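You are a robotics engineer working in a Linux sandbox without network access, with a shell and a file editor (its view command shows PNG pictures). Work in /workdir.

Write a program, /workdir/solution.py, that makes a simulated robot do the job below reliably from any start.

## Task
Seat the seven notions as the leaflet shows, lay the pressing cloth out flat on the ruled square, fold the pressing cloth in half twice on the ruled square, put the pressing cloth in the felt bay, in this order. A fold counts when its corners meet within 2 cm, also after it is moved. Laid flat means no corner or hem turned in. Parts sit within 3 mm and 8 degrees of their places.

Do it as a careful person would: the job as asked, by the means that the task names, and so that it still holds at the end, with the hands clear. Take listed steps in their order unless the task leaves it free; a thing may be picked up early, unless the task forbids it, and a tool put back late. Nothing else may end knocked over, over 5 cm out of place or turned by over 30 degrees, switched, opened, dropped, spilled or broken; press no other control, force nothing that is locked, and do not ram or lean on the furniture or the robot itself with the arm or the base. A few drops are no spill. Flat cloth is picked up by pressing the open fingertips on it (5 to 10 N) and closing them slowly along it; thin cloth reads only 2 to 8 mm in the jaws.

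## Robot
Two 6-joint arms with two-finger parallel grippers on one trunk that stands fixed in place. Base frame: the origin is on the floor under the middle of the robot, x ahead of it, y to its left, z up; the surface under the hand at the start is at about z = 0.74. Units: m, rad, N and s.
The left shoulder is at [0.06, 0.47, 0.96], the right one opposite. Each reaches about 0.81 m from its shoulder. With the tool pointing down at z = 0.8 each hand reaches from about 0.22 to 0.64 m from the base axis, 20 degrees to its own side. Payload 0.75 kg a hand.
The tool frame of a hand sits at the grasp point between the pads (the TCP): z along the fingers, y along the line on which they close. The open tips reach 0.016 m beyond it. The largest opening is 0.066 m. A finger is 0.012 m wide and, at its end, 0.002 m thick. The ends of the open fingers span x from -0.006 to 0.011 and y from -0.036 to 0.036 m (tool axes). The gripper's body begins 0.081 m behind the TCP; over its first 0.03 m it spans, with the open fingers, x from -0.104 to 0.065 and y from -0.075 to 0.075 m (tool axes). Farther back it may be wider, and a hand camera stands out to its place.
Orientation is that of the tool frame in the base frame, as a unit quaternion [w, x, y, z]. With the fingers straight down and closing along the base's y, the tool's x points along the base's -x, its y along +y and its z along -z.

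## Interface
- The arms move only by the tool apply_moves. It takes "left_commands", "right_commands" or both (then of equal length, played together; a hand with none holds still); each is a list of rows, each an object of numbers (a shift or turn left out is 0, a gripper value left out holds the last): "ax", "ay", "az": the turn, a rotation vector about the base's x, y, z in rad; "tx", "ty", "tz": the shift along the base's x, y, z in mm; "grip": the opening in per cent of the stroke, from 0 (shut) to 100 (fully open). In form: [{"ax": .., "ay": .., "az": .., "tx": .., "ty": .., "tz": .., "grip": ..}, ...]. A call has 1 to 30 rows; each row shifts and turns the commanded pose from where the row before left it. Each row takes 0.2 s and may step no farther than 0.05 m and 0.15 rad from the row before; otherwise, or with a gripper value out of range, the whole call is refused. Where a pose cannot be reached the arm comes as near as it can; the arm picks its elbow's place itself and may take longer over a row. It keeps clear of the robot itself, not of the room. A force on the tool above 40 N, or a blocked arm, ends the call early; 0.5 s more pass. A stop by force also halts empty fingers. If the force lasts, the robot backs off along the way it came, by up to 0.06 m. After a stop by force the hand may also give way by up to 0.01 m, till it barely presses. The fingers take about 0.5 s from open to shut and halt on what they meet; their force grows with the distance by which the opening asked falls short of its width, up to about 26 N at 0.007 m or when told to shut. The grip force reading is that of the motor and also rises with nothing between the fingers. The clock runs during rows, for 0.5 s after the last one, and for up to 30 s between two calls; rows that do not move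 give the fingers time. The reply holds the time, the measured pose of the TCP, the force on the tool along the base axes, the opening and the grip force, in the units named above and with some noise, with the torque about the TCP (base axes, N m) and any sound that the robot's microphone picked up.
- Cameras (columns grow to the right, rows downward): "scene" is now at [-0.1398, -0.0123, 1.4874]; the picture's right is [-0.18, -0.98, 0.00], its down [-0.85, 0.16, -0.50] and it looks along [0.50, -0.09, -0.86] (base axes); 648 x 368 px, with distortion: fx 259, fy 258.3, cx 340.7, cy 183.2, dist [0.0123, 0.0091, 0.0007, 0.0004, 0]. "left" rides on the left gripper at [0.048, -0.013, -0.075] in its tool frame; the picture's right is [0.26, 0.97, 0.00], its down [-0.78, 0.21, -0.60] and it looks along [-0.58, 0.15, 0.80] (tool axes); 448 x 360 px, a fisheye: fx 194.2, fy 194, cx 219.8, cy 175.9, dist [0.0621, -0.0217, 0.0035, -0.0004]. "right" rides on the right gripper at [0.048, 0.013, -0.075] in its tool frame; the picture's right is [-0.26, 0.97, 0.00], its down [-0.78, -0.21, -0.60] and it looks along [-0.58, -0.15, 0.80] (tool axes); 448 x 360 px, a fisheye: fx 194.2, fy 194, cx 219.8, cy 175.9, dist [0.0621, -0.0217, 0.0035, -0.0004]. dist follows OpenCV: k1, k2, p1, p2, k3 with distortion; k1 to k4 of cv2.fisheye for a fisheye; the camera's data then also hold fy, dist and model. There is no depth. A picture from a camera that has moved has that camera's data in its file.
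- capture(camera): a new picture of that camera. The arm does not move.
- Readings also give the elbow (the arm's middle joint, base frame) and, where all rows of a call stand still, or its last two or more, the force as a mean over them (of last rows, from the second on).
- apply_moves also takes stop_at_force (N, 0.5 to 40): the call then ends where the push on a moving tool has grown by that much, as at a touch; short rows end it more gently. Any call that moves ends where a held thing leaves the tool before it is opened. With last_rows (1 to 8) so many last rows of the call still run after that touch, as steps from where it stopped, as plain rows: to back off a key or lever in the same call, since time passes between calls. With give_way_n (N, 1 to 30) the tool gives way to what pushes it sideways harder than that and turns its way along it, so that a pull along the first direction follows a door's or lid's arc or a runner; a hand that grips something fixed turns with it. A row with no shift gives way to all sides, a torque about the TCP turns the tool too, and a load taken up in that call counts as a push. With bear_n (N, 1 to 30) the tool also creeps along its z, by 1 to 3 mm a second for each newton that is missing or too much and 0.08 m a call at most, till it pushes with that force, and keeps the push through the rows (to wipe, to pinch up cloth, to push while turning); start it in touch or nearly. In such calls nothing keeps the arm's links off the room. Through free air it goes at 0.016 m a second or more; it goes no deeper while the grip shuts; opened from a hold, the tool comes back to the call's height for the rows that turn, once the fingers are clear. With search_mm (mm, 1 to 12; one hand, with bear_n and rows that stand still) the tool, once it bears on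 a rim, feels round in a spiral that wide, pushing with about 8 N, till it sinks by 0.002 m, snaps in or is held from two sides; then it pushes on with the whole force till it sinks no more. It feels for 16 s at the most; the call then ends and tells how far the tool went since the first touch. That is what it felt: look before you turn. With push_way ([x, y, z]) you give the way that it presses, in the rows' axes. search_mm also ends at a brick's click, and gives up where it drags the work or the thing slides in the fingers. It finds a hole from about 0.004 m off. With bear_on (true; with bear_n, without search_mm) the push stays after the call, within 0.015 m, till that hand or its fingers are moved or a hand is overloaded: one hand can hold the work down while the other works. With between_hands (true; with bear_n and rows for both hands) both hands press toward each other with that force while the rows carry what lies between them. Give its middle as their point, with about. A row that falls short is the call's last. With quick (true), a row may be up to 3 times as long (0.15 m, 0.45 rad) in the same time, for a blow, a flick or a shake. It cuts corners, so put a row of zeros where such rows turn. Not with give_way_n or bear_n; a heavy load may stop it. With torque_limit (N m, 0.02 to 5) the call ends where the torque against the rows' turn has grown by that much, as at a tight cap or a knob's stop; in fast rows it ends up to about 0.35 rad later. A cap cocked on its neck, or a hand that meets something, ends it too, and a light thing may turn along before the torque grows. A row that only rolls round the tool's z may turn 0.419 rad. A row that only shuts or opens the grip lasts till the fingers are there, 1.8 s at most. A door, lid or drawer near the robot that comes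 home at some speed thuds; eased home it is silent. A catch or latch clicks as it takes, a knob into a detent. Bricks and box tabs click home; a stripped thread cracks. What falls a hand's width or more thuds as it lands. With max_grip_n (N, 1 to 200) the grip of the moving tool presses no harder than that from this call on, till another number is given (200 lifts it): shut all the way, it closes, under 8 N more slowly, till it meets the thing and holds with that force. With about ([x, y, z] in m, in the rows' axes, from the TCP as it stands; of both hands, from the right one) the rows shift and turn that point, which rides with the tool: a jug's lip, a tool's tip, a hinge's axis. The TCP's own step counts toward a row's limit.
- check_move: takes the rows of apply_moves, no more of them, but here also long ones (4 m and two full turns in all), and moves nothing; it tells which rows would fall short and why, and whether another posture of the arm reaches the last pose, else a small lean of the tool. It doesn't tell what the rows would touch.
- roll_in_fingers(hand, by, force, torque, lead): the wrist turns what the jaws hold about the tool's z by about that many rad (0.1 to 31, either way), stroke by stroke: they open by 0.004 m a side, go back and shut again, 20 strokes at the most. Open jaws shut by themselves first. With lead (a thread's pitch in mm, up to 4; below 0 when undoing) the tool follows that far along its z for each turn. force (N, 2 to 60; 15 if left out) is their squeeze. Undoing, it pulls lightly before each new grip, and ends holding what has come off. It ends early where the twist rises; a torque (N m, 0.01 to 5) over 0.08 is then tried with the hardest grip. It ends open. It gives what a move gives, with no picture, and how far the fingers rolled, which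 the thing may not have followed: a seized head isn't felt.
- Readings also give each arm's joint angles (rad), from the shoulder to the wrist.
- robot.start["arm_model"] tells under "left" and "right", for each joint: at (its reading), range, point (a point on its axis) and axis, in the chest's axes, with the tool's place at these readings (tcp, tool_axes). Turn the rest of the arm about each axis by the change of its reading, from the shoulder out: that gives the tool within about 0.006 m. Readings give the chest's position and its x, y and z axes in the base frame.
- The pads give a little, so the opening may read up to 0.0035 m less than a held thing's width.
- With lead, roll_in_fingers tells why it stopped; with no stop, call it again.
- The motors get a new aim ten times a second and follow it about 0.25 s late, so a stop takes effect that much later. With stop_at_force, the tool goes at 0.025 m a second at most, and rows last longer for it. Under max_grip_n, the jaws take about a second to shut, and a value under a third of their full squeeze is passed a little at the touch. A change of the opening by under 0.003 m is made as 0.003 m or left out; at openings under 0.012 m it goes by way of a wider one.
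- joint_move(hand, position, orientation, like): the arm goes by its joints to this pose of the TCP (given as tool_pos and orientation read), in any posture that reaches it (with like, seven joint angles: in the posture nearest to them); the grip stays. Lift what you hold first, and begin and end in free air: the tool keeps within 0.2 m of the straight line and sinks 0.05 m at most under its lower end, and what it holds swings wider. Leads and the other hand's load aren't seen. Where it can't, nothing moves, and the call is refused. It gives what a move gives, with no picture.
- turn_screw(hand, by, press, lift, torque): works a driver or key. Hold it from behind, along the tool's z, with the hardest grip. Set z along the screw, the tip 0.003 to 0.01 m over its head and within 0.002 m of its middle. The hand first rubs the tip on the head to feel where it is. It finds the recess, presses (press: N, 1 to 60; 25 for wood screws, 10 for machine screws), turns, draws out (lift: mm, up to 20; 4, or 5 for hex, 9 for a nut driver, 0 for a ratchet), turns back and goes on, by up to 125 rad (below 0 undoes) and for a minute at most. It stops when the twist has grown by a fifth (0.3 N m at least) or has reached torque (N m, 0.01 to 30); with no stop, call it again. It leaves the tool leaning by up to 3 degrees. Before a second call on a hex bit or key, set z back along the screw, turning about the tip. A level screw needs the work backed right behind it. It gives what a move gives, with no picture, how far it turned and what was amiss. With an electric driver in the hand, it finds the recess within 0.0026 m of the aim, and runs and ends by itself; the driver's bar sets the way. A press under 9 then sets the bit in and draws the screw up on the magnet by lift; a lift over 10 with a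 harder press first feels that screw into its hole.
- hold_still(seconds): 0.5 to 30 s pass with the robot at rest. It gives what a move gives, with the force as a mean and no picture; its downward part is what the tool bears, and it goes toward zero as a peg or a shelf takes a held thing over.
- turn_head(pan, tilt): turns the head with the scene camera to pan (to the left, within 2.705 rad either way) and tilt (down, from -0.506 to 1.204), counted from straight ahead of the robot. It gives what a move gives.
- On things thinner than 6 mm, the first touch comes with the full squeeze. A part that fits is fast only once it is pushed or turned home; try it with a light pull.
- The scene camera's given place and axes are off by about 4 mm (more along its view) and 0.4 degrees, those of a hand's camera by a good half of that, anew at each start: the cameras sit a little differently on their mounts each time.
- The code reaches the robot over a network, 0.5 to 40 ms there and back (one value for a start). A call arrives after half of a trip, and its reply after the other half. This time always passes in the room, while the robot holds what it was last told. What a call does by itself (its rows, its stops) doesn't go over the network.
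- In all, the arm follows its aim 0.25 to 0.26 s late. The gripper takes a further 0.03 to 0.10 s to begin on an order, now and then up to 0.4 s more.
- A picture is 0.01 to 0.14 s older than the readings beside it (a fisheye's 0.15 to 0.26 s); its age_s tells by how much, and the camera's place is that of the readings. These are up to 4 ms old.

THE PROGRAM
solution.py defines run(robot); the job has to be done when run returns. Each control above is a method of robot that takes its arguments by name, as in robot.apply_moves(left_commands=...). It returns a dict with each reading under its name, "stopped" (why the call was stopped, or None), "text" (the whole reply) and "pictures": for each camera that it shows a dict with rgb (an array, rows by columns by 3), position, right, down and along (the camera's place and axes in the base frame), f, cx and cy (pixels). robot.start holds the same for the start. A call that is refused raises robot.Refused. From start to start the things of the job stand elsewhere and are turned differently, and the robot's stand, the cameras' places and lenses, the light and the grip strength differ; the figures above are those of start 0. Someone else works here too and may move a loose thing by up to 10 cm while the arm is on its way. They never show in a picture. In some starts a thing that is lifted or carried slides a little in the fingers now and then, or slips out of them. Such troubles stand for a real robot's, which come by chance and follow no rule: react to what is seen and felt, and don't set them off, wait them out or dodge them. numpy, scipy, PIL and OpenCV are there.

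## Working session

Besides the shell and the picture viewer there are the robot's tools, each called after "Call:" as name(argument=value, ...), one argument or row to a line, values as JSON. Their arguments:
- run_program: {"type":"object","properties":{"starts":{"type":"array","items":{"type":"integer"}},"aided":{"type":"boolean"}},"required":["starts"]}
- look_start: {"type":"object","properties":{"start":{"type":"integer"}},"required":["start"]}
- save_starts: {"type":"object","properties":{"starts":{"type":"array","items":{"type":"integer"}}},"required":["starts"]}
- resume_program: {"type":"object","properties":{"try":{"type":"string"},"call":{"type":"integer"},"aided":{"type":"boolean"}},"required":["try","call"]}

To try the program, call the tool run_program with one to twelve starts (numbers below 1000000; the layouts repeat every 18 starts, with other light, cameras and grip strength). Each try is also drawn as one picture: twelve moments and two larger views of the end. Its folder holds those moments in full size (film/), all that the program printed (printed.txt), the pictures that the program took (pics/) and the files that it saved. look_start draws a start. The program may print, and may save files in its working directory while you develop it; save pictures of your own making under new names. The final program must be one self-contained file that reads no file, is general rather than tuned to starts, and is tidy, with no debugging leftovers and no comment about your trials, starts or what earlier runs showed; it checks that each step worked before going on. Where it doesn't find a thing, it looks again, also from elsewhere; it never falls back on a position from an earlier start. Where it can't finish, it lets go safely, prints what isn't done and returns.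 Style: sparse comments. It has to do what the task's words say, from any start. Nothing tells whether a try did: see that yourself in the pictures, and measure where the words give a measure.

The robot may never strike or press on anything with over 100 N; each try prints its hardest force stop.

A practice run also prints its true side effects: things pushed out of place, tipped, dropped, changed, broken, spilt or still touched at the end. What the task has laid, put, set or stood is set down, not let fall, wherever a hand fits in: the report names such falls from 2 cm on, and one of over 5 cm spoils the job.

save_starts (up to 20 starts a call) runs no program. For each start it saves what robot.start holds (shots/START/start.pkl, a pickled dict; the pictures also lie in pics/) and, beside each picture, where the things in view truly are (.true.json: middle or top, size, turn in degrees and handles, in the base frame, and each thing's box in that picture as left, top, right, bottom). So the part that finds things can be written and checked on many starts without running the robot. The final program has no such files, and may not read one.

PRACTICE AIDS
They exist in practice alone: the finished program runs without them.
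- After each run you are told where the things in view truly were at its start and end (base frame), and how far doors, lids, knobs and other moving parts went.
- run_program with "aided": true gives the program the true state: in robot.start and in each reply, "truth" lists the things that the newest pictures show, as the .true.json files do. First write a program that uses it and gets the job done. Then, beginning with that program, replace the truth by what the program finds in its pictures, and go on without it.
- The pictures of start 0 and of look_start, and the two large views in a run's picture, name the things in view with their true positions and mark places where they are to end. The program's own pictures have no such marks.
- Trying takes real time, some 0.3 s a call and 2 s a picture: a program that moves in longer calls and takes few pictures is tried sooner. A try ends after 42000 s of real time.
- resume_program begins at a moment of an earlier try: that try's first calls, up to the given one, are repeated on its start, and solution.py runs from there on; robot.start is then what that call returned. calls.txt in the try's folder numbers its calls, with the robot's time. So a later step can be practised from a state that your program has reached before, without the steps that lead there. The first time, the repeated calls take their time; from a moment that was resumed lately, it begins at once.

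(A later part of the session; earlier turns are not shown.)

```bash
cd /workdir; cat src/b_robot.py; cat devhook.py; cat x.sh; cat lg.sh
```

```text
JOINTS = [0, 1, 3, 4, 5, 6]
PLAY = np.array([5.0, 10.0, 9.0, 1.0, 2.0, 2.0]) * 1e-3
STIFFNESS = np.array([60.0, 220.0, 250.0, 25.0, 25.0, 10.0])
# Joint zeros, sag of shoulder and elbow, tool offset, base offset and base yaw.
ARM_SPREAD = np.r_[np.radians([1.5, 1, 1, 4, 3, 3]), 0.01, 0.02, [0.001] * 3, [0.006] * 3, 0.006, 0.006, 0.002, 0.006]
DRAG = 0.45
PAD = np.array([0.003, 0.0, 0.0])
TIP = 0.016
OPENING = 0.066
REACH = 0.575
FINGER_OUTLINE = np.array([[-0.0115, 0.0356, -0.0141], [-0.0009, 0.0326, 0.0153],
                           [0.0089, 0.0329, 0.016], [0.0119, 0.0438, -0.0027]])
BODY = np.array([[[-0.04, -0.075, -0.12], [0.04, 0.075, -0.081]], [[-0.04, -0.04, -0.23], [0.062, 0.04, -0.065]],
                 [[-0.107, -0.035, -0.18], [0, 0.035, -0.095]]])
PLATFORM = Solid(flat_pose(0, 0, 0), [-0.5, -0.8, -0.2], [0.172, 0.8, 0.095])


def finger_points(width, side):
    back, across, outer = lattice(np.r_[0:0.04:0.004, 0.04:0.1:0.01], [0, 0.5, 1], [0, 0.5, 1]).T
    return np.c_[(0.006 + 0.15 * back) * across - (0.004 + 0.36 * back) * (1 - across),
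                 side * (width / 2 + outer * np.minimum(0.002 + 0.48 * back, 0.042)), TIP - back]


def hand_points(width):
    """Points on the fingers and on the gripper's body, in the frame of the pads."""
    body = [lattice(*(np.linspace(a, b, n) for a, b, n in zip(*box, (7, 7, 3)))) for box in BODY]
    return np.concatenate([finger_points(width, side) for side in (1, -1)] + body)


def hand_solids(pose):
    return [Solid(pose, *box) for box in BODY]


def clearance(pose, width, solids):
    points = pose(hand_points(width))
    return min(solid.gap(points) for solid in solids)


def tool_axes(yaw, lean=(0.0, 0.0)):
    """Fingers down with the camera looking toward yaw, then leaning so that they point along lean."""
    return turn([lean[1], -lean[0], 0.0]) @ turn(UP * yaw) @ DOWN


def yaw_and_lean(R):
    angle = np.arccos(np.clip(-R[2, 2], -1, 1))
    lean = unit(R[:2, 2]) * angle
    return bearing(-(turn([-lean[1], lean[0], 0.0]) @ R)[:, 0]), lean


class Arm:
    """An arm whose true pose is learnt from its camera; poses are those of the middle of its pads."""

    def __init__(self, name, start):
        model, chest = start["arm_model"][name], np.array(start["chest position"])
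        self.name, self.side = name, 1 if name == "left" else -1
        self.zero = np.array(model["at"])[JOINTS]
        self.limits = np.array(model["range"])[JOINTS]
        self.pivots = np.array(model["point"])[JOINTS] + chest
        self.axes = unit(np.array(model["axis"])[JOINTS])
        u, _, v = np.linalg.svd(np.array(model["tool_axes"]).T)
        self.rest = Pose(np.array(model["tcp"]) + chest, u @ v)
        self.shoulder = self.pivots[1]
        self.errors, self.doubt = np.zeros(len(ARM_SPREAD)), np.diag(ARM_SPREAD ** 2)
        self.mount_error = np.zeros(3)
        self.slack, self.strain = np.zeros(6), np.zeros(6)
        self.read(start)

    def read(self, reply):
        w, x, y, z = reply[self.name + "_orientation"]
        self.reading = Pose(reply[self.name + "_tool_pos"], Rotation.from_quat([x, y, z, w]).as_matrix())
        angles = np.array(reply[self.name + "_joint angles"])[JOINTS]
        self.q = self.solve(self.reading, angles, lambda q: self.nominal(q)[0])
        self.pose = self.true(self.q)
        self.width = reply[self.name + "_grip_width"]
        self.force = np.array(reply[self.name + "_force"])

    def nominal(self, q):
        R, t, axes, pivots = np.eye(3), np.zeros(3), [], []
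        for axis, pivot, angle in zip(self.axes, self.pivots, q - self.zero):
            axes.append(R @ axis)
            pivots.append(R @ pivot + t)
            R = R @ turn(axis * angle)
            t = pivots[-1] - R @ pivot
        pose = Pose(t, R) * self.rest
        return pose, np.vstack([np.cross(axes, pose.p - np.array(pivots)).T, np.array(axes).T])

    def true(self, q, errors=None):
        e = self.errors if errors is None else errors
        bent = q + e[:6]
        bent[1:3] += e[6:8] * self.nominal(q)[1][2, 1:3]
        return Pose(e[14:17], turn(UP * e[17])) * self.nominal(bent)[0] * Pose(e[8:11] + PAD, turn(e[11:14]))

    def solve(self, goal, q, forward=None):
        forward = forward or self.true
        for _ in range(12):
            miss = forward(q).twist_to(goal)
            if length(miss) < 2e-5:
                break
            J = self.nominal(q)[1]
            q = q + np.clip(np.linalg.solve(J.T @ J + 1e-5 * np.eye(6), J.T @ miss), -0.4, 0.4)
        return q

    def learn(self, twist, info):
        slope = np.stack([self.pose.twist_to(self.true(self.q, self.errors + 1e-5 * e)) / 1e-5
                          for e in np.eye(len(self.errors))], 1)
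        info = info @ np.linalg.inv(np.eye(6) + np.diag([0.0005 ** 2] * 3 + [0.002 ** 2] * 3) @ info)
        self.doubt = np.linalg.inv(np.linalg.inv(self.doubt) + slope.T @ info @ slope)
        self.errors = self.errors + self.doubt @ slope.T @ info @ twist
        self.doubt += np.diag((ARM_SPREAD / 50) ** 2)
        self.pose = self.true(self.q)

    def outward(self, p):
        return bearing(np.asarray(p)[:2] - self.shoulder[:2])

    def lean_to_reach(self, p, limit=REACH):
        """The least outward lean with which the pads get to p."""
        way = heading(self.outward(p))
        for angle in np.radians(np.arange(0, 90, 1.0)):
            if length(p - 0.2 * (way * np.sin(angle) - UP * np.cos(angle)) - self.shoulder) < limit:
                break
        return way[:2] * angle

    def over(self, p, yaw=None):
        p = np.array(p, float)
        return Pose(p, tool_axes(self.outward(p) if yaw is None else yaw, self.lean_to_reach(p)))

    def reaches(self, pose, limit=REACH + 0.008):
        return length(pose([0, 0, -0.2]) - self.shoulder) < limit

    def between(self, a, b, part):
        (yaw_a, lean_a), (yaw_b, lean_b) = yaw_and_lean(a.R), yaw_and_lean(b.R)
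        yaw_a, yaw_b = (self.outward(p) + wrap(yaw - self.outward(p)) for p, yaw in ((a.p, yaw_a), (b.p, yaw_b)))
        return Pose(a.p + (b.p - a.p) * part, tool_axes(yaw_a + (yaw_b - yaw_a) * part, lean_a + (lean_b - lean_a) * part))

    def rows(self, poses, loads):
        """Rows through these poses that press down with these loads and allow for friction in the joints and below."""
        rows, q, slack = [], self.q, self.slack
        last = self.nominal(q + slack + self.strain)[0]
        for pose, before, load in zip(poses, poses[:1] + poses, loads):
            ahead = self.solve(pose, q)
            slack = np.clip(slack + np.clip(8 * (ahead - q), -1.2 * PLAY, 1.2 * PLAY), -PLAY, PLAY)
            J = self.nominal(ahead)[1][:3]
            way = (pose.p - before.p) * [1, 1, 0]
            self.strain = load * (DRAG * way / max(length(way), 0.002) - UP) @ J / STIFFNESS
            q, command = ahead, self.nominal(ahead + slack + self.strain)[0]
            step = last.twist_to(command)
            step /= max(1, length(step[:3]) / 0.049, length(step[3:]) / 0.148)
            last = last.nudged(step)
            rows.append(dict(zip(("tx", "ty", "tz", "ax", "ay", "az"), map(float, step * [1e3, 1e3, 1e3, 1, 1, 1]))))
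        return rows, q + slack


class Rig:
    def __init__(self, robot):
        self.robot = robot
        self.left, self.right = self.arms = [Arm(name, robot.start) for name in ("left", "right")]
        self.scene_fix = Pose(np.zeros(3), np.eye(3))
        self.gains = {camera: np.ones(3) for camera in ("scene", "left", "right")}
        self.mat = self.tray = None
        self.fixtures = []
        self.cloth_y, self.free = 0.0, (-1, 1)
        self.folded_side = None

    def take(self, reply):
        for arm in self.arms:
            arm.read(reply)
            if reply["stopped"]:
                arm.slack, arm.strain = np.zeros(6), np.zeros(6)
        self.reply = reply
        return not reply["stopped"] and "out of reach" not in reply["text"]

    def play(self, paths, grips=None, loads=0.0, **options):
        """Runs one pose a row for each arm; False if the call stopped or fell short.

        Cloth that shifts between moving fingers stops a call as if it had been lost, so the rows then go on.
        """
        first, count = 0, len(next(iter(paths.values())))
        while first < count:
            commands, aims = {}, {}
            for arm, poses in paths.items():
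                rows, aims[arm] = arm.rows(poses[first:first + 30], np.broadcast_to(loads, count)[first:])
                if grips and arm in grips:
                    for row, width in zip(rows, np.broadcast_to(grips[arm], count)[first:]):
                        row["grip"] = float(np.clip(100 * width / OPENING, 0, 100))
                commands[arm.name + "_commands"] = rows
            done = self.take(self.robot.apply_moves(**commands, **options))
            for arm, aim in aims.items():
                arm.slack, arm.strain = np.clip(aim - arm.q, -PLAY, PLAY) * done, arm.strain * done
            shifted = grips and re.search(r"row (\d+).*held thing left", self.reply["stopped"] or "")
            if not (done or shifted):
                if "other arm" in self.reply["text"]:
                    self.part()
                return False
            first += 30 if done else int(shifted[1])
        return True

    def part(self):
        """Frees hands that are in each other's way."""
        x, y, _ = 8 * unit(at_height(self.left.pose([0, 0, -0.12]) - self.right.pose([0, 0, -0.12]), 0))
        self.take(self.robot.apply_moves(**{arm.name + "_commands": [{"tx": float(arm.side * x), "ty": float(arm.side * y), "tz": 2.0}] * 3
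                                            for arm in self.arms}))

    def move(self, routes, step=0.03, grips=None, **options):
        """Takes the arms together along lists of waypoints, easing in and out."""
        routes = {arm: [arm.pose] + (route if isinstance(route, list) else [route]) for arm, route in routes.items()}
        legs = []
        for i in range(len(next(iter(routes.values()))) - 1):
            size = 1e-4
            for arm, route in routes.items():
                swing = 4 * length(route[i].twist_to(arm.between(route[i], route[i + 1], 0.25))[3:])
                size = max(size, length(route[i + 1].p - route[i].p) / step, swing / min(0.11, 8 * step))
            legs.append(size)
        marks = np.r_[0, np.cumsum(legs)]
        speeds = np.ones(int(np.ceil(marks[-1])))
        if marks[-1] * step > 0.012 and step > 0.006:
            speeds = np.r_[0.4, speeds, 0.5, 0.2, 0.05]
        places = np.interp(np.cumsum(speeds) / speeds.sum() * marks[-1], marks, np.arange(len(marks)))
        paths = {arm: [arm.between(route[i], route[i + 1], t - i) for t in places for i in [min(int(t), len(legs) - 1)]]
                 for arm, route in routes.items()}
        return self.play(paths, grips, **options)

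    def settle(self, goals, within=0.0015, tries=4):
        for _ in range(tries):
            misses = {arm: arm.pose.twist_to(goal) for arm, goal in goals.items()}
            off = {arm: goals[arm] for arm, miss in misses.items() if length(miss[:3]) > within or length(miss[3:]) > 0.015}
            if not off:
                return True
            if not self.move(off, step=0.01):
                return False
        return False

    def go(self, arm, route, step=0.03, width=None, within=0.004):
        route = route if isinstance(route, list) else [route]
        done = self.move({arm: route}, step, None if width is None else {arm: width})
        if done:
            self.settle({arm: route[-1]}, within)
        return done

    def grip(self, widths, rows=1, **options):
        """Takes the fingers to these openings, evenly over the rows."""
        commands = {arm.name + "_commands": [{"grip": float(np.clip(100 * w / OPENING, 0, 100))}
                                             for w in np.linspace(arm.width, width, rows + 1)[1:]]
                    for arm, width in widths.items()}
        return self.take(self.robot.apply_moves(**commands, **options))

    def let_go(self, arms, width, rows=3):
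        for _ in range(3):
            self.grip({arm: width for arm in arms}, rows)
            if all(arm.width > width - 0.004 for arm in arms):
                return

    def pause(self, seconds=0.5):
        self.take(self.robot.hold_still(seconds=seconds))

    def look(self, arm):
        self.pause()
        view = View(self.robot.capture(camera=arm.name)["pictures"][arm.name], self.gains[arm.name])
        view.mount = (arm.reading.inverse() * view.pose).shifted(-PAD - arm.mount_error)
        view.opening = arm.width
        return view.placed(arm.pose * view.mount)

    def scene(self):
        view = View(self.robot.capture(camera="scene")["pictures"]["scene"], self.gains["scene"])
        return view.placed(self.scene_fix * view.pose)

    def park(self, *arms):
        routes = {}
        for arm in arms:
            rest = arm.over([0.33, arm.side * 0.5, 1.02], 0.0)
            if length(rest.p - arm.pose.p) > 0.03:
                routes[arm] = [arm.pose.shifted(UP * np.clip(0.9 - arm.pose.p[2], 0, 0.2)), rest]
        if routes:
            self.move(routes, step=0.035)

    def make_way(self, arm):
        self.park(*(other for other in self.arms if other is not arm))


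def tip_of(arm):
    return arm.pose([0, 0, TIP])


def fingers_offset(view):
    """How far the open fingers lie from where the camera's given mount puts them."""
    curves = []
    for side in (1, -1):
        corners = FINGER_OUTLINE * [1, side, 1] - PAD
        for a, b, count in zip(corners, corners[1:], (14, 6, 14)):
            ends = [a + (b - a) * 0.15, b - (b - a) * 0.15]
            curves.append(segment(*ends[::-side], count))
    points, along = joined(curves)
    view, grey = view.placed(view.mount), view.rgb.mean(-1) / 255
    fit = Fit(lambda x: (view.project(points + x), view.project(points + x + 1e-4 * along)),
              lambda uv: rise(sample(grey, uv)), [0.003] * 3, [12, 8, 4, 2], least=0.08)
    return fit.x if fit.good.mean() > 0.7 else None
import pickle, traceback, time
np.set_printoptions(precision=4,suppress=True,linewidth=170)
LOG=[]; RIG=None
_init=Rig.__init__
def _spy_init(s,r):
    global RIG
    _init(s,r); RIG=s
Rig.__init__=_spy_init
class Spy:
    def __init__(s,r): s.r=r; s.start=r.start; s.Refused=r.Refused; s.n=0; s.truth={}; s.note(r.start); s.clock=0
    def note(s,rep):
        for t in rep.get('truth',None) or []: s.truth[t['name']]=t
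    def __getattr__(s,k):
        f=getattr(s.r,k)
        def g(**kw):
            rep=f(**kw); s.n+=1; s.note(rep); s.clock=rep.get('clock',s.clock)
            if k!='check_move' and (rep['stopped'] or 'out of reach' in rep['text']):
                print('   [call',s.n,'stop]',rep['stopped'],[l[:150] for l in rep['text'].split('\n') if 'out of reach' in l])
            if 'sound' in rep['text'] or 'heard' in rep['text']: print('   [call',s.n,']',[l[:150] for l in rep['text'].split('\n') if 'sound' in l or 'heard' in l])
            return rep
        return g
def keep(tag,view,**extra):
    v=copy.copy(view); d=dict(tag=tag,scale=0.85,mat=None if RIG is None or RIG.mat is None else (RIG.mat.p,RIG.mat.R),call=SPY.n,jpg=cv2.imencode('.png',np.clip(v.rgb*0.85,0,255).round().astype(np.uint8))[1].tobytes(),p=v.pose.p,R=v.pose.R,focal=v.focal,centre=v.centre,dist=v.dist,fisheye=v.fisheye,truth=copy.deepcopy(SPY.truth),**extra)
    if hasattr(v,'mount'): d['mount']=(v.mount.p,v.mount.R); d['opening']=v.opening
    LOG.append(d)
def state(rig):
    return dict(clock=SPY.clock,room=(float(rig.cloth_y),tuple(map(float,rig.free))),tray=rig.tray and (rig.tray.p.tolist(),rig.tray.R.tolist()),mat=(rig.mat.p.tolist(),rig.mat.R.tolist()),fix=(rig.scene_fix.p.tolist(),rig.scene_fix.R.tolist()),gains={k:v.tolist() for k,v in rig.gains.items()},arms=[(a.errors.tolist(),a.doubt.tolist(),a.mount_error.tolist()) for a in rig.arms])
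def restore(rig,s):
    rig.mat=Pose(*s['mat']); rig.scene_fix=Pose(*s['fix']); rig.gains.update({k:np.array(v) for k,v in s.get('gains',{}).items()})
    for a,(e,d,m) in zip(rig.arms,s['arms']): a.errors=np.array(e); a.doubt=np.array(d); a.mount_error=np.array(m); a.pose=a.true(a.q)
    global NOTIONS
    NOTIONS=[]
    if s.get('tray'):
        rig.tray=Pose(*s['tray']); NOTIONS=the_notions()
        for n in NOTIONS: n.seated=True; n.pose=rig.tray*Pose(n.seat,np.eye(3))
        if 'room' in s: rig.cloth_y,rig.free=s['room']; rig.fixtures=tray_solids(rig.tray,NOTIONS)+[Solid(rig.mat,[-0.22,rig.free[1]+0.008,0],[0.05,0.5,0.013])]
        else: make_room(rig,NOTIONS)
STATES={}
def mark(rig,tag):
    STATES[SPY.n]=state(rig); print('== call',SPY.n,'t',SPY.clock,tag)
BRIEF=[]
def devrun(robot,body):
    global SPY
    import io, contextlib
    SPY=Spy(robot); out=io.StringIO()
    with contextlib.redirect_stdout(out):
        try: body(SPY)
        except Failed as e: print(traceback.format_exc()[-1500:]); BRIEF.append('FAILED '+str(e))
        except Exception: print(traceback.format_exc()[-2500:]); BRIEF.append(traceback.format_exc()[-700:])
    pickle.dump((LOG,STATES),open('log.pkl','wb')); open('log.txt','w').write(out.getvalue())
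    print('\n'.join(BRIEF) if BRIEF else out.getvalue())
#!/bin/bash
cd /workdir; cat common.py $1 > e.py; python3 build.py e.py $2
#!/bin/bash
# lg.sh RUN START FROM-REGEX LINES
awk "/$3/{p=1} p" /workdir/runs/$1_start$2/log.txt | grep -v "not (\|release_cloth\|put_down" | head -${4:-40} | sed 's/, /,/g; s/  */ /g; s/the force on the tool changed.*/force/; s/array//; s/== call//' | cut -c1-${5:-170}
```

```bash
cd /workdir; cat t_fl.py; cat e82.py; cat common.py; cat t_diag.py; cat t_land.py; nproc
```

```text
from dev import *
ims=[]
for d in sorted(glob.glob(f'runs/{sys.argv[1]}_*')):
    r=d[5:]; V=views(r); i=[k for k,v in enumerate(V) if v.tag=='state pair']+[len(V)]; out=[]
    for v in V[i[0]:i[1]]:
        if 'first_fold' in v.tag: break
        if not v.fisheye:
            C=np.array(v.truth['pressing cloth']['own_corners']); 
            if v.tag=='state pair': continue
            out.append(str((1e3*(C[1]-at_height(C[0]+C[2]-C[3],TABLE))).round().astype(int).tolist()).replace(' ',''))
    print(r,' '.join(out))
    W=[v for v in V[i[0]:i[1]] if v.tag.startswith('L close_look')]
    for v in W[:1]:
        C=np.array(v.truth['pressing cloth']['own_corners'])+v.mat.p-v.truth['ruled square']['top']; p=at_height(C[0]+C[2]-C[3],TABLE)+[0.025,-0.025,0]
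        ims.append(label(zoom(v,p,0.055,170)[0],r[9:]))
show('a',montage(ims,int(sys.argv[2]),1.0))
def st(tag):
    T=1e3*own(RIG); n=lambda v:length(v[...,:2]).round()
    BRIEF.append(f"{SPY.n} {tag} c1 {(T[1]-at_height(T[0]+T[2]-T[3],740)).round()} sides {n(T-np.roll(T,-1,0))} diag {n(T[:2]-T[2:])} z {(T[:,2]-740).round()}")
def body(robot):
    rig,L,R=resume(robot)
    for act in Q['acts']+'.':
        c=survey(rig).sheet(); mark(rig,act); st(act); k=close_look(rig,L,c[0]); LOG[-1].update(tag='held '+act,spot=k.p+0.03*k.inward); BRIEF[-1]+=f' short {1e3*k.short:.0f}'
        pin=(c[3].p+c[1].p*2+c[2].p*3)/6
        if act=='B': draw_out(rig,L,k,pin)
        if act=='A': sweep_out(rig,L,k,pin)
        if act=='C':
            way=k.inward; edge=at_height(k.p+k.short*way,TABLE); yaw=bearing(way)+np.pi/2
            def at(w,th):
                p=edge+way*(Q['bite']-w/2)+UP*(0.001+abs(th)/2); tilt=turn(np.cross(way,UP)*th/max(w,0.02))
                return Pose(p-tilt@p,tilt)*touching(p,yaw,0)
            W=np.linspace(Q['bite']+0.012,0.004,12); hover(rig,{L:at(W[0],-0.003)}); look_on_mat(rig,L)
            press(rig,{L:at(W[0],-0.003)},{L:W[0]},5); rig.play({L:[at(w,-0.003) for w in W]},{L:W},5); keep('held shut',rig.look(L))
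            W=np.linspace(0.004,0.05,12); rig.play({L:[at(0.004,0.002)]*3},loads=7); rig.play({L:[at(w,0.001) for w in W]},{L:W},7); keep('held open',rig.look(L)); lift(rig,L)
BRIEF2=[]
import sys
_scene=Rig.scene; _lom=look_on_mat
def _tag(): 
    f=sys._getframe(2)
    f=f.f_back if f.f_code.co_name=='close_map' else f
    return f.f_code.co_name+'<'+f.f_back.f_code.co_name
def _s(rig):
    v=_scene(rig); keep('scene '+_tag(),v); return v
Rig.scene=_s
def look_on_mat(rig,arm):
    v=_lom(rig,arm); keep(arm.name[0].upper()+' '+_tag(),v,sure=v.sure); return v
def DEV(tag,cams=''):
    keep(tag,_scene(RIG)); t=SPY.truth.get('pressing cloth')
    for a in RIG.arms:
        if a.name[0] in cams: keep(a.name[0].upper()+' '+tag,RIG.look(a))
    if t: print(SPY.n,tag,(1e3*(np.array(t['own_corners'])-SPY.truth['ruled square']['top'])).round().astype(int).tolist(),t['lies_open'],t['top_z'],[a.width for a in RIG.arms])
def resume(robot):
    rig=Rig(robot); k=min(STATES_AT,key=lambda c:abs(c-robot.start['clock'])); restore(rig,STATES_AT[k]); print('state at',k,robot.start['clock']); BRIEF2.append(f"dt {robot.start['clock']-k:.1f}"); _scene(rig)
    return rig,rig.left,rig.right
def begin(robot):
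    rig=Rig(robot); L,R=rig.arms
    rig.park(L,R); calibrate_scene(rig); calibrate_arm(rig,R); rig.park(R); calibrate_arm(rig,L); mark(rig,'calibrated')
    return rig,L,R
real_run=run
def run(robot): devrun(robot,body)
_pinch=pinch; PICS=False
def pinch(rig,poses,*a,**k):
    r=_pinch(rig,poses,*a,**k)
    for arm,pose in poses.items():
        y,l=yaw_and_lean(pose.R)
        print(SPY.n,'pinch',arm.name,(1e3*rig.mat.local(pose([0,0,TIP]))).round(),'yaw',round(np.degrees(y)),'lean',round(np.degrees(length(l))),'drift',(1e3*(arm.pose.p-pose.p)).round(),'w',arm.width,r)
        if PICS: keep(arm.name[0].upper()+' pinched',rig.look(arm))
    return r
def tip_pose(arm,p,yaw=None,margin=0.0):
    lean=arm.lean_to_reach(p+UP*TIP,REACH-margin)
    R=tool_axes(arm.outward(p) if yaw is None else yaw,lean)
    return Pose(p-R@[0.001,0,TIP]+UP*0.005*np.sin(length(lean)),R)
def put(rig,arm,pose,load,width=0.0):
    rig.move({arm:[arm.pose.shifted(UP*np.clip(0.82-arm.pose.p[2],0,1)),pose.shifted(UP*0.06),pose.shifted(UP*0.025)]},0.03,{arm:width})
    rig.settle({arm:pose.shifted(UP*0.025)},0.002,3)
    rig.play({arm:[pose.shifted(UP*z) for z in (0.018,0.01,0.004,0.001,0,0)]},loads=np.array([0,0,0,0,0.5,1])*load)
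def closeup(rig,arm,p,tag):
    pose=arm.over(at_height(p,0.82)-0.02*heading(arm.outward(p)))
    rig.go(arm,[arm.pose.shifted(UP*np.clip(0.82-arm.pose.p[2],0,1)),pose],width=OPENING,within=0.01); v=look_on_mat(rig,arm); LOG[-1]['tag']=tag; LOG[-1]['spot']=p
    t=SPY.truth['pressing cloth']; C=(1e3*(np.array(t['own_corners'])-SPY.truth['ruled square']['top'])).round().astype(int)
    print(SPY.n,tag,C[np.argmin(length(C-1e3*rig.mat.local(p)))].tolist(),t['lies_open'])
def wipe(rig,arm,a,b,load,width=0.0,yaw=None):
    put(rig,arm,tip_pose(arm,a,yaw),load,width)
    n=int(length(b-a)/0.006)
    ok=rig.play({arm:[tip_pose(arm,p,yaw) for p in np.linspace(a,b,n)]},loads=load)
    rig.move({arm:arm.pose.shifted(UP*0.05)},0.02)
def flick(rig,arm,a,out,yaw,load=4):
    put(rig,arm,tip_pose(arm,a,yaw),load,0.014)
    w=np.linspace(0.014,0.066,12)
    rig.play({arm:[tip_pose(arm,a+out*(x-0.014)/2,yaw) for x in w]},{arm:w},loads=load)
    rig.move({arm:arm.pose.shifted(UP*0.05)},0.02)
def own(rig,i=None):
    C=np.array(SPY.truth['pressing cloth']['own_corners'])-SPY.truth['ruled square']['top']+rig.mat.p
    return C if i is None else C[i]
def sides(rig):
    C=own(rig); return (1e3*length((C-np.roll(C,-1,0))[:,:2])).round().tolist()
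WATCH=set()
def watch(name,cams=''):
    f=globals()[name]
    def g(*a,**k):
        r=f(*a,**k); DEV('mid '+name,cams)
        print('      tips',[(1e3*RIG.mat.local(tip_of(x))).round().astype(int).tolist() for x in RIG.arms]); return r
    globals()[name]=g
_tip=ClothMap.tip
def loud_tips():
    def t(s,c,w):
        r=_tip(s,c,w)
        if s.view.fisheye: print('   tip',None if r is None else (1e3*s.mat.local(r)[:2]).round().tolist(),s.view.sure)
        return r
    ClothMap.tip=t
def gaps(rig):
    C=own(rig); print('gaps',{f'{i}{j}':(round(1e3*length((C[i]-C[j])[:2])),round(1e3*length(C[i]-C[j]))) for i,j in itertools.combinations(range(4),2) if length(C[i]-C[j])<0.12})
def mm(p): return (1e3*RIG.mat.local(p)).round().astype(int).tolist()
def loud_loads():
    f=Rig.play
    def g(s,paths,grips=None,loads=0.0,**k):
        r=f(s,paths,grips,loads,**k)
        if np.any(loads):
            print('   load',[(a.name[0],mm(P[0]([0,0,TIP])),mm(P[-1]([0,0,TIP])),(1e3*(tip_of(a)-P[-1]([0,0,TIP]))).round(1).tolist(),a.force.tolist()) for a,P in paths.items()])
        return r
    Rig.play=g
def watchm(cls,name,cams=''):
    f=getattr(cls,name)
    def g(*a,**k):
        r=f(*a,**k); DEV('mid '+name,cams)
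        print('      tips',[mm(tip_of(x)) for x in RIG.arms],r); return r
    setattr(cls,name,g)
_sq=ClothMap.square_corner
def loud_square():
    def t(s,*a):
        r=_sq(s,*a)
        if s.view.fisheye: print('   square',mm(a[0].p)[:2],None if r is None else (mm(r.p)[:2],mm(r.tip)[:2]),s.view.sure)
        return r
    ClothMap.square_corner=t
def loud_crease(rig,c,tag):
    print('  ',tag,[mm(p)[:2] for p in c.ends.values()],[(int(np.degrees(yaw_and_lean(p.R)[0])),int(np.degrees(length(yaw_and_lean(p.R)[1])))) for p in c.poses.values()])
    hover(rig,c.poses); [look_on_mat(rig,a) for a in rig.arms]
    c.take(); DEV('shut'); c.hang(); DEV('hanging'); keep('held',rig.look(rig.right)); c.lay(); rig.park(*rig.arms); DEV('laid'); gaps(rig); mark(rig,tag)
def brief(tag):
    v=_scene(RIG); keep(tag,v); C=(1e3*(np.array(SPY.truth['pressing cloth']['own_corners'])-SPY.truth['ruled square']['top'])).round().astype(int)
    print(SPY.n,tag,C.tolist(),'top z',round(1e3*(SPY.truth['pressing cloth']['top_z']-TABLE)),[round(1e3*a.width,1) for a in RIG.arms])
def side_look(rig,p,tag='held side'):
    R=rig.right; Rr=tool_axes(np.pi/2,[0,0.55]); pose=Pose(at_height(p,TABLE+0.02)-[0,0.03,0]-Rr@[0,0,TIP],Rr)
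    rig.go(R,[R.pose.shifted(UP*np.clip(0.84-R.pose.p[2],0,1)),pose.shifted(UP*0.06),pose],width=OPENING,within=0.01); keep(tag,rig.look(R))
def tell(tag,sort=False):
    T=(1e3*RIG.mat.local(own(RIG))).round().astype(int); g=[int(length(a-b)) for a,b in itertools.combinations(T,2) if length(a-b)<110]
    BRIEF.append(f"{SPY.n} {tag} {str(T.tolist()).replace(' ','')} top {round(1e3*(SPY.truth['pressing cloth']['top_z']-TABLE))} w {[round(1e3*a.width,1) for a in RIG.arms]} gap {g if len(g)<3 else max(g)}")
def reset_strip(rig,home,ahead):
    L,R=rig.arms; left=np.cross(UP,ahead)
    for _ in range(2):
        T=own(rig); far,near=T[:2],T[2:]
        if far[0]@ahead<near[0]@ahead: far,near=near,far
        if min(length(T[0]-T[3]),length(T[1]-T[2]))>0.294: return
        f=far[np.argmin(far@ahead)]; n=near[np.argmax(near@ahead)]
        paths={}
        for arm,p,s in ((R,f,1),(L,n,-1)):
            off=-s*0.025*ahead+0.03*left
            paths[arm]=[fingertip(arm,at_height(q,TABLE)) for q in np.linspace(p+off,home+s*0.156*ahead+off,10)]
        hover(rig,{a:p[0] for a,p in paths.items()},0.0); draw_along(rig,paths)
import re,glob,sys,numpy as np
f=lambda a:str(np.round(a).astype(int).tolist()).replace(' ','')
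n=lambda v:np.linalg.norm(v[...,:2],axis=-1)
for d in sorted(glob.glob(f'runs/{sys.argv[1]}_*')):
    L=open(d+'/log.txt').read().split('\n'); S={}
    for i,l in enumerate(L):
        m=re.match(r'== call \d+ t \S+ (\w+)',l)
        if m and '[[' in L[i+1] and not (m[1]=='flat' and 'f1' in S): S[m[1]]=np.array(eval(L[i+1].split(' top')[0]))
    if 'f1' not in S: continue
    F,A=S['flat'],S['f1']; u=(A[0]+A[1]-A[2]-A[3])[:2]; u=u/n(u); M=np.array([[u[1],-u[0]],u])
    print(d[5:8],d[14:],'sides',f(n(F-np.roll(F,-1,0))),'diag',f(n(F[:2]-F[2:])),'z',f(F[:,2]),'f1',f(M@(A[0]-A[1])[:2]),f(M@(A[3]-A[2])[:2]),f([n(A[0]-A[3]),n(A[1]-A[2])]),'end',f(S['stowed'][1:]-S['stowed'][0]) if 'stowed' in S and d[5:8]>'170' else '')
import re,glob,sys,numpy as np
f=lambda a:str(np.round(a).astype(int).tolist()).replace(' ','')
for d in sorted(glob.glob(f'runs/{sys.argv[1]}_*')):
    L=open(d+'/log.txt').read().split('\n')
    for i,l in enumerate(L):
        m=re.match(r'\d+ landing (\(.*\)) (\[.*\])',l)
        if not m: continue
        tips,ends,C=map(np.array,eval(m[1])); j=next(k for k in range(i,len(L)) if 'top' in L[k] and '[[' in L[k]); A=np.array(eval(L[j].split(' top')[0]))
        if np.ptp(A[:,0])>100: continue
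        if C[0,0]<0: C,A=C[::-1],A[::-1]
        hold=C[2:,:2]-tips[1,:2]; pred=ends[1]+hold*[-1,1]
        print(d[5:8],d[14:],'hold',f(hold),'aim-c0',f(pred.mean(0)-C[0,:2]),'top-pred',f(A[2:,:2]-pred),'c0 moved',f(A[0,:2]-C[0,:2]),'res',f(A[1:]-A[0]),'excess',round((ends[0,1]-ends[1,1])-(tips[0,1]-tips[1,1])),'skew',round(ends[1,1]-tips[1,1]))
2
```

```bash
cd /workdir; cp -r src bak_src_181; python3 - <<'E'
import re
p='src/d_cloth_sight.py'; s=open(p).read()
s=s.replace("""        self.tip = p

""","""        self.tip, self.missing = p, 0.0

""")
s=s.replace("""        return [self.square_corner(guess) or guess for guess in guesses]
""","""        return [self.square_corner(guess) or self.measured(guess) or guess for guess in guesses]
""")
old=s[s.index("        corner = Corner(p, hems)\n"):s.index("    def outermost")]
s=s.replace(old,'''        return self.measured(Corner(p, hems))

    def measured(self, corner):
        """The corner with the outline's outermost point near it and the area that the cloth leaves bare there."""
        near = self.rim[length(self.rim - corner.p) < 0.07]
        if len(near) < 6:
            return None
        depth = near @ corner.inward
        u, v = np.linalg.solve(corner.hems[:, :2].T, (self.plan.points[self.seen & ~self.mask] - corner.p)[:, :2].T)
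        corner.tip = near[depth < depth.min() + 0.002].mean(0)
        corner.missing = ((u > 0) & (v > 0) & (u + v < 0.09)).sum() * self.plan.cell ** 2
        return corner

''')
open(p,'w').write(s)
p='src/g_cloth.py'; s=open(p).read()
s=s.replace("""    path = [(0, 0.285), (0.07, 0.245), (0.14, 0.175), (0.2, 0.1), (0.245, 0.045), (0.28, 0.018), (end - start, 0.01)]
    carry_hem(rig, [(way * (start + x), z, inward, half) for x, z in path], 0.014)
""","""    path = [(0, 0.285), (0.13, 0.27), (0.25, 0.255), (0.43, 0.22), (0.55, 0.195), (0.71, 0.144), (0.87, 0.082), (0.96, 0.033), (1, 0.01)]
    carry_hem(rig, [(way * (start + t * (end - start)), z, inward, half) for t, z in path], 0.014)
""")
s=s.replace("""    return close_map(rig, arm).square_corner(corner) or corner
""","""    return close_map(rig, arm).square_corner(corner) or corner
""")
s=s.replace("""            if corner.short > (0.007, 0.011, 0.013)[int(swept[i])]:
""","""            if corner.short > (0.007, 0.011, 0.012, 0.013)[int(swept[i])]:
""")
s=s.replace("""        if swept[i] == 2:
""","""        if swept[i] == 3:
""")
s=s.replace("""        sweep_out(rig, arm, corner, (corners[3 - i].p""","""        flatten = draw_out if corner.missing > 0.0009 else sweep_out
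        flatten(rig, arm, corner, (corners[3 - i].p""")
open(p,'w').write(s)
p='e70.py'; s=open(p).read()
s=s.replace("'sweep_out pinch_edge","'sweep_out draw_out pinch_edge").replace("say('close_look',lambda c:(mm(c.p)[:2],round(1e3*c.short)))","say('close_look',lambda c:(mm(c.p)[:2],round(1e3*c.short),round(1e6*c.missing)))")
open(p,'w').write(s)
p='common.py'; s=open(p).read()
s=s.replace("_tip=ClothMap.tip\n","")
open(p,'w').write(s)
E
grep -n "\.tip(" src/*.py; ./p.sh e70.py '' 'Q=dict(cloth=1,last=1,rounds=1,brief=1)'; python3 t_fl.py '1[67]7' 12 | cut -c1-110
```

```text
167_start38 [19,-20,22] [12,-5,17] [10,-7,15]
167_start39 [20,-9,22] [3,5,14]
167_start40 [40,-37,1] [37,-32,1] [40,-41,1]
167_start42 [13,-15,22] [4,-3,14]
167_start44 
167_start45 [8,-16,22] [7,-3,14]
167_start46 [11,-14,22] [9,-5,15]
167_start48 [13,-22,1] [9,-8,14] [6,-14,13]
167_start49 [9,-8,22] [3,5,14]
167_start50 [10,-9,22] [0,6,15]
167_start51 [11,-16,22] [-2,-3,14]
167_start53 [15,-8,22] [12,-4,21] [8,-5,13]
177_start38 [11,-16,22] [12,-14,22] [14,-10,18] [7,-7,14]
177_start39 [26,-17,1] [32,-23,1] [29,-18,1] [29,-15,1] [34,-21,1]
177_start41 [13,-16,22] [8,-5,15]
177_start42 [11,-2,22] [3,4,15]
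177_start43 [8,10,22] [-2,23,15]
177_start44 [14,-30,5] [16,-38,1] [16,-19,4]
177_start45 [24,-31,1] [38,-42,1] [37,-40,1]
177_start46 [7,-14,22] [9,-3,17] [10,-3,14]
177_start49 [6,10,22] [-5,21,15]
177_start50 [23,-26,1] [37,-36,1] [33,-35,1]
177_start51 [10,-7,22] [-4,8,14]
177_start53 [9,-16,22] [9,-9,14]
```

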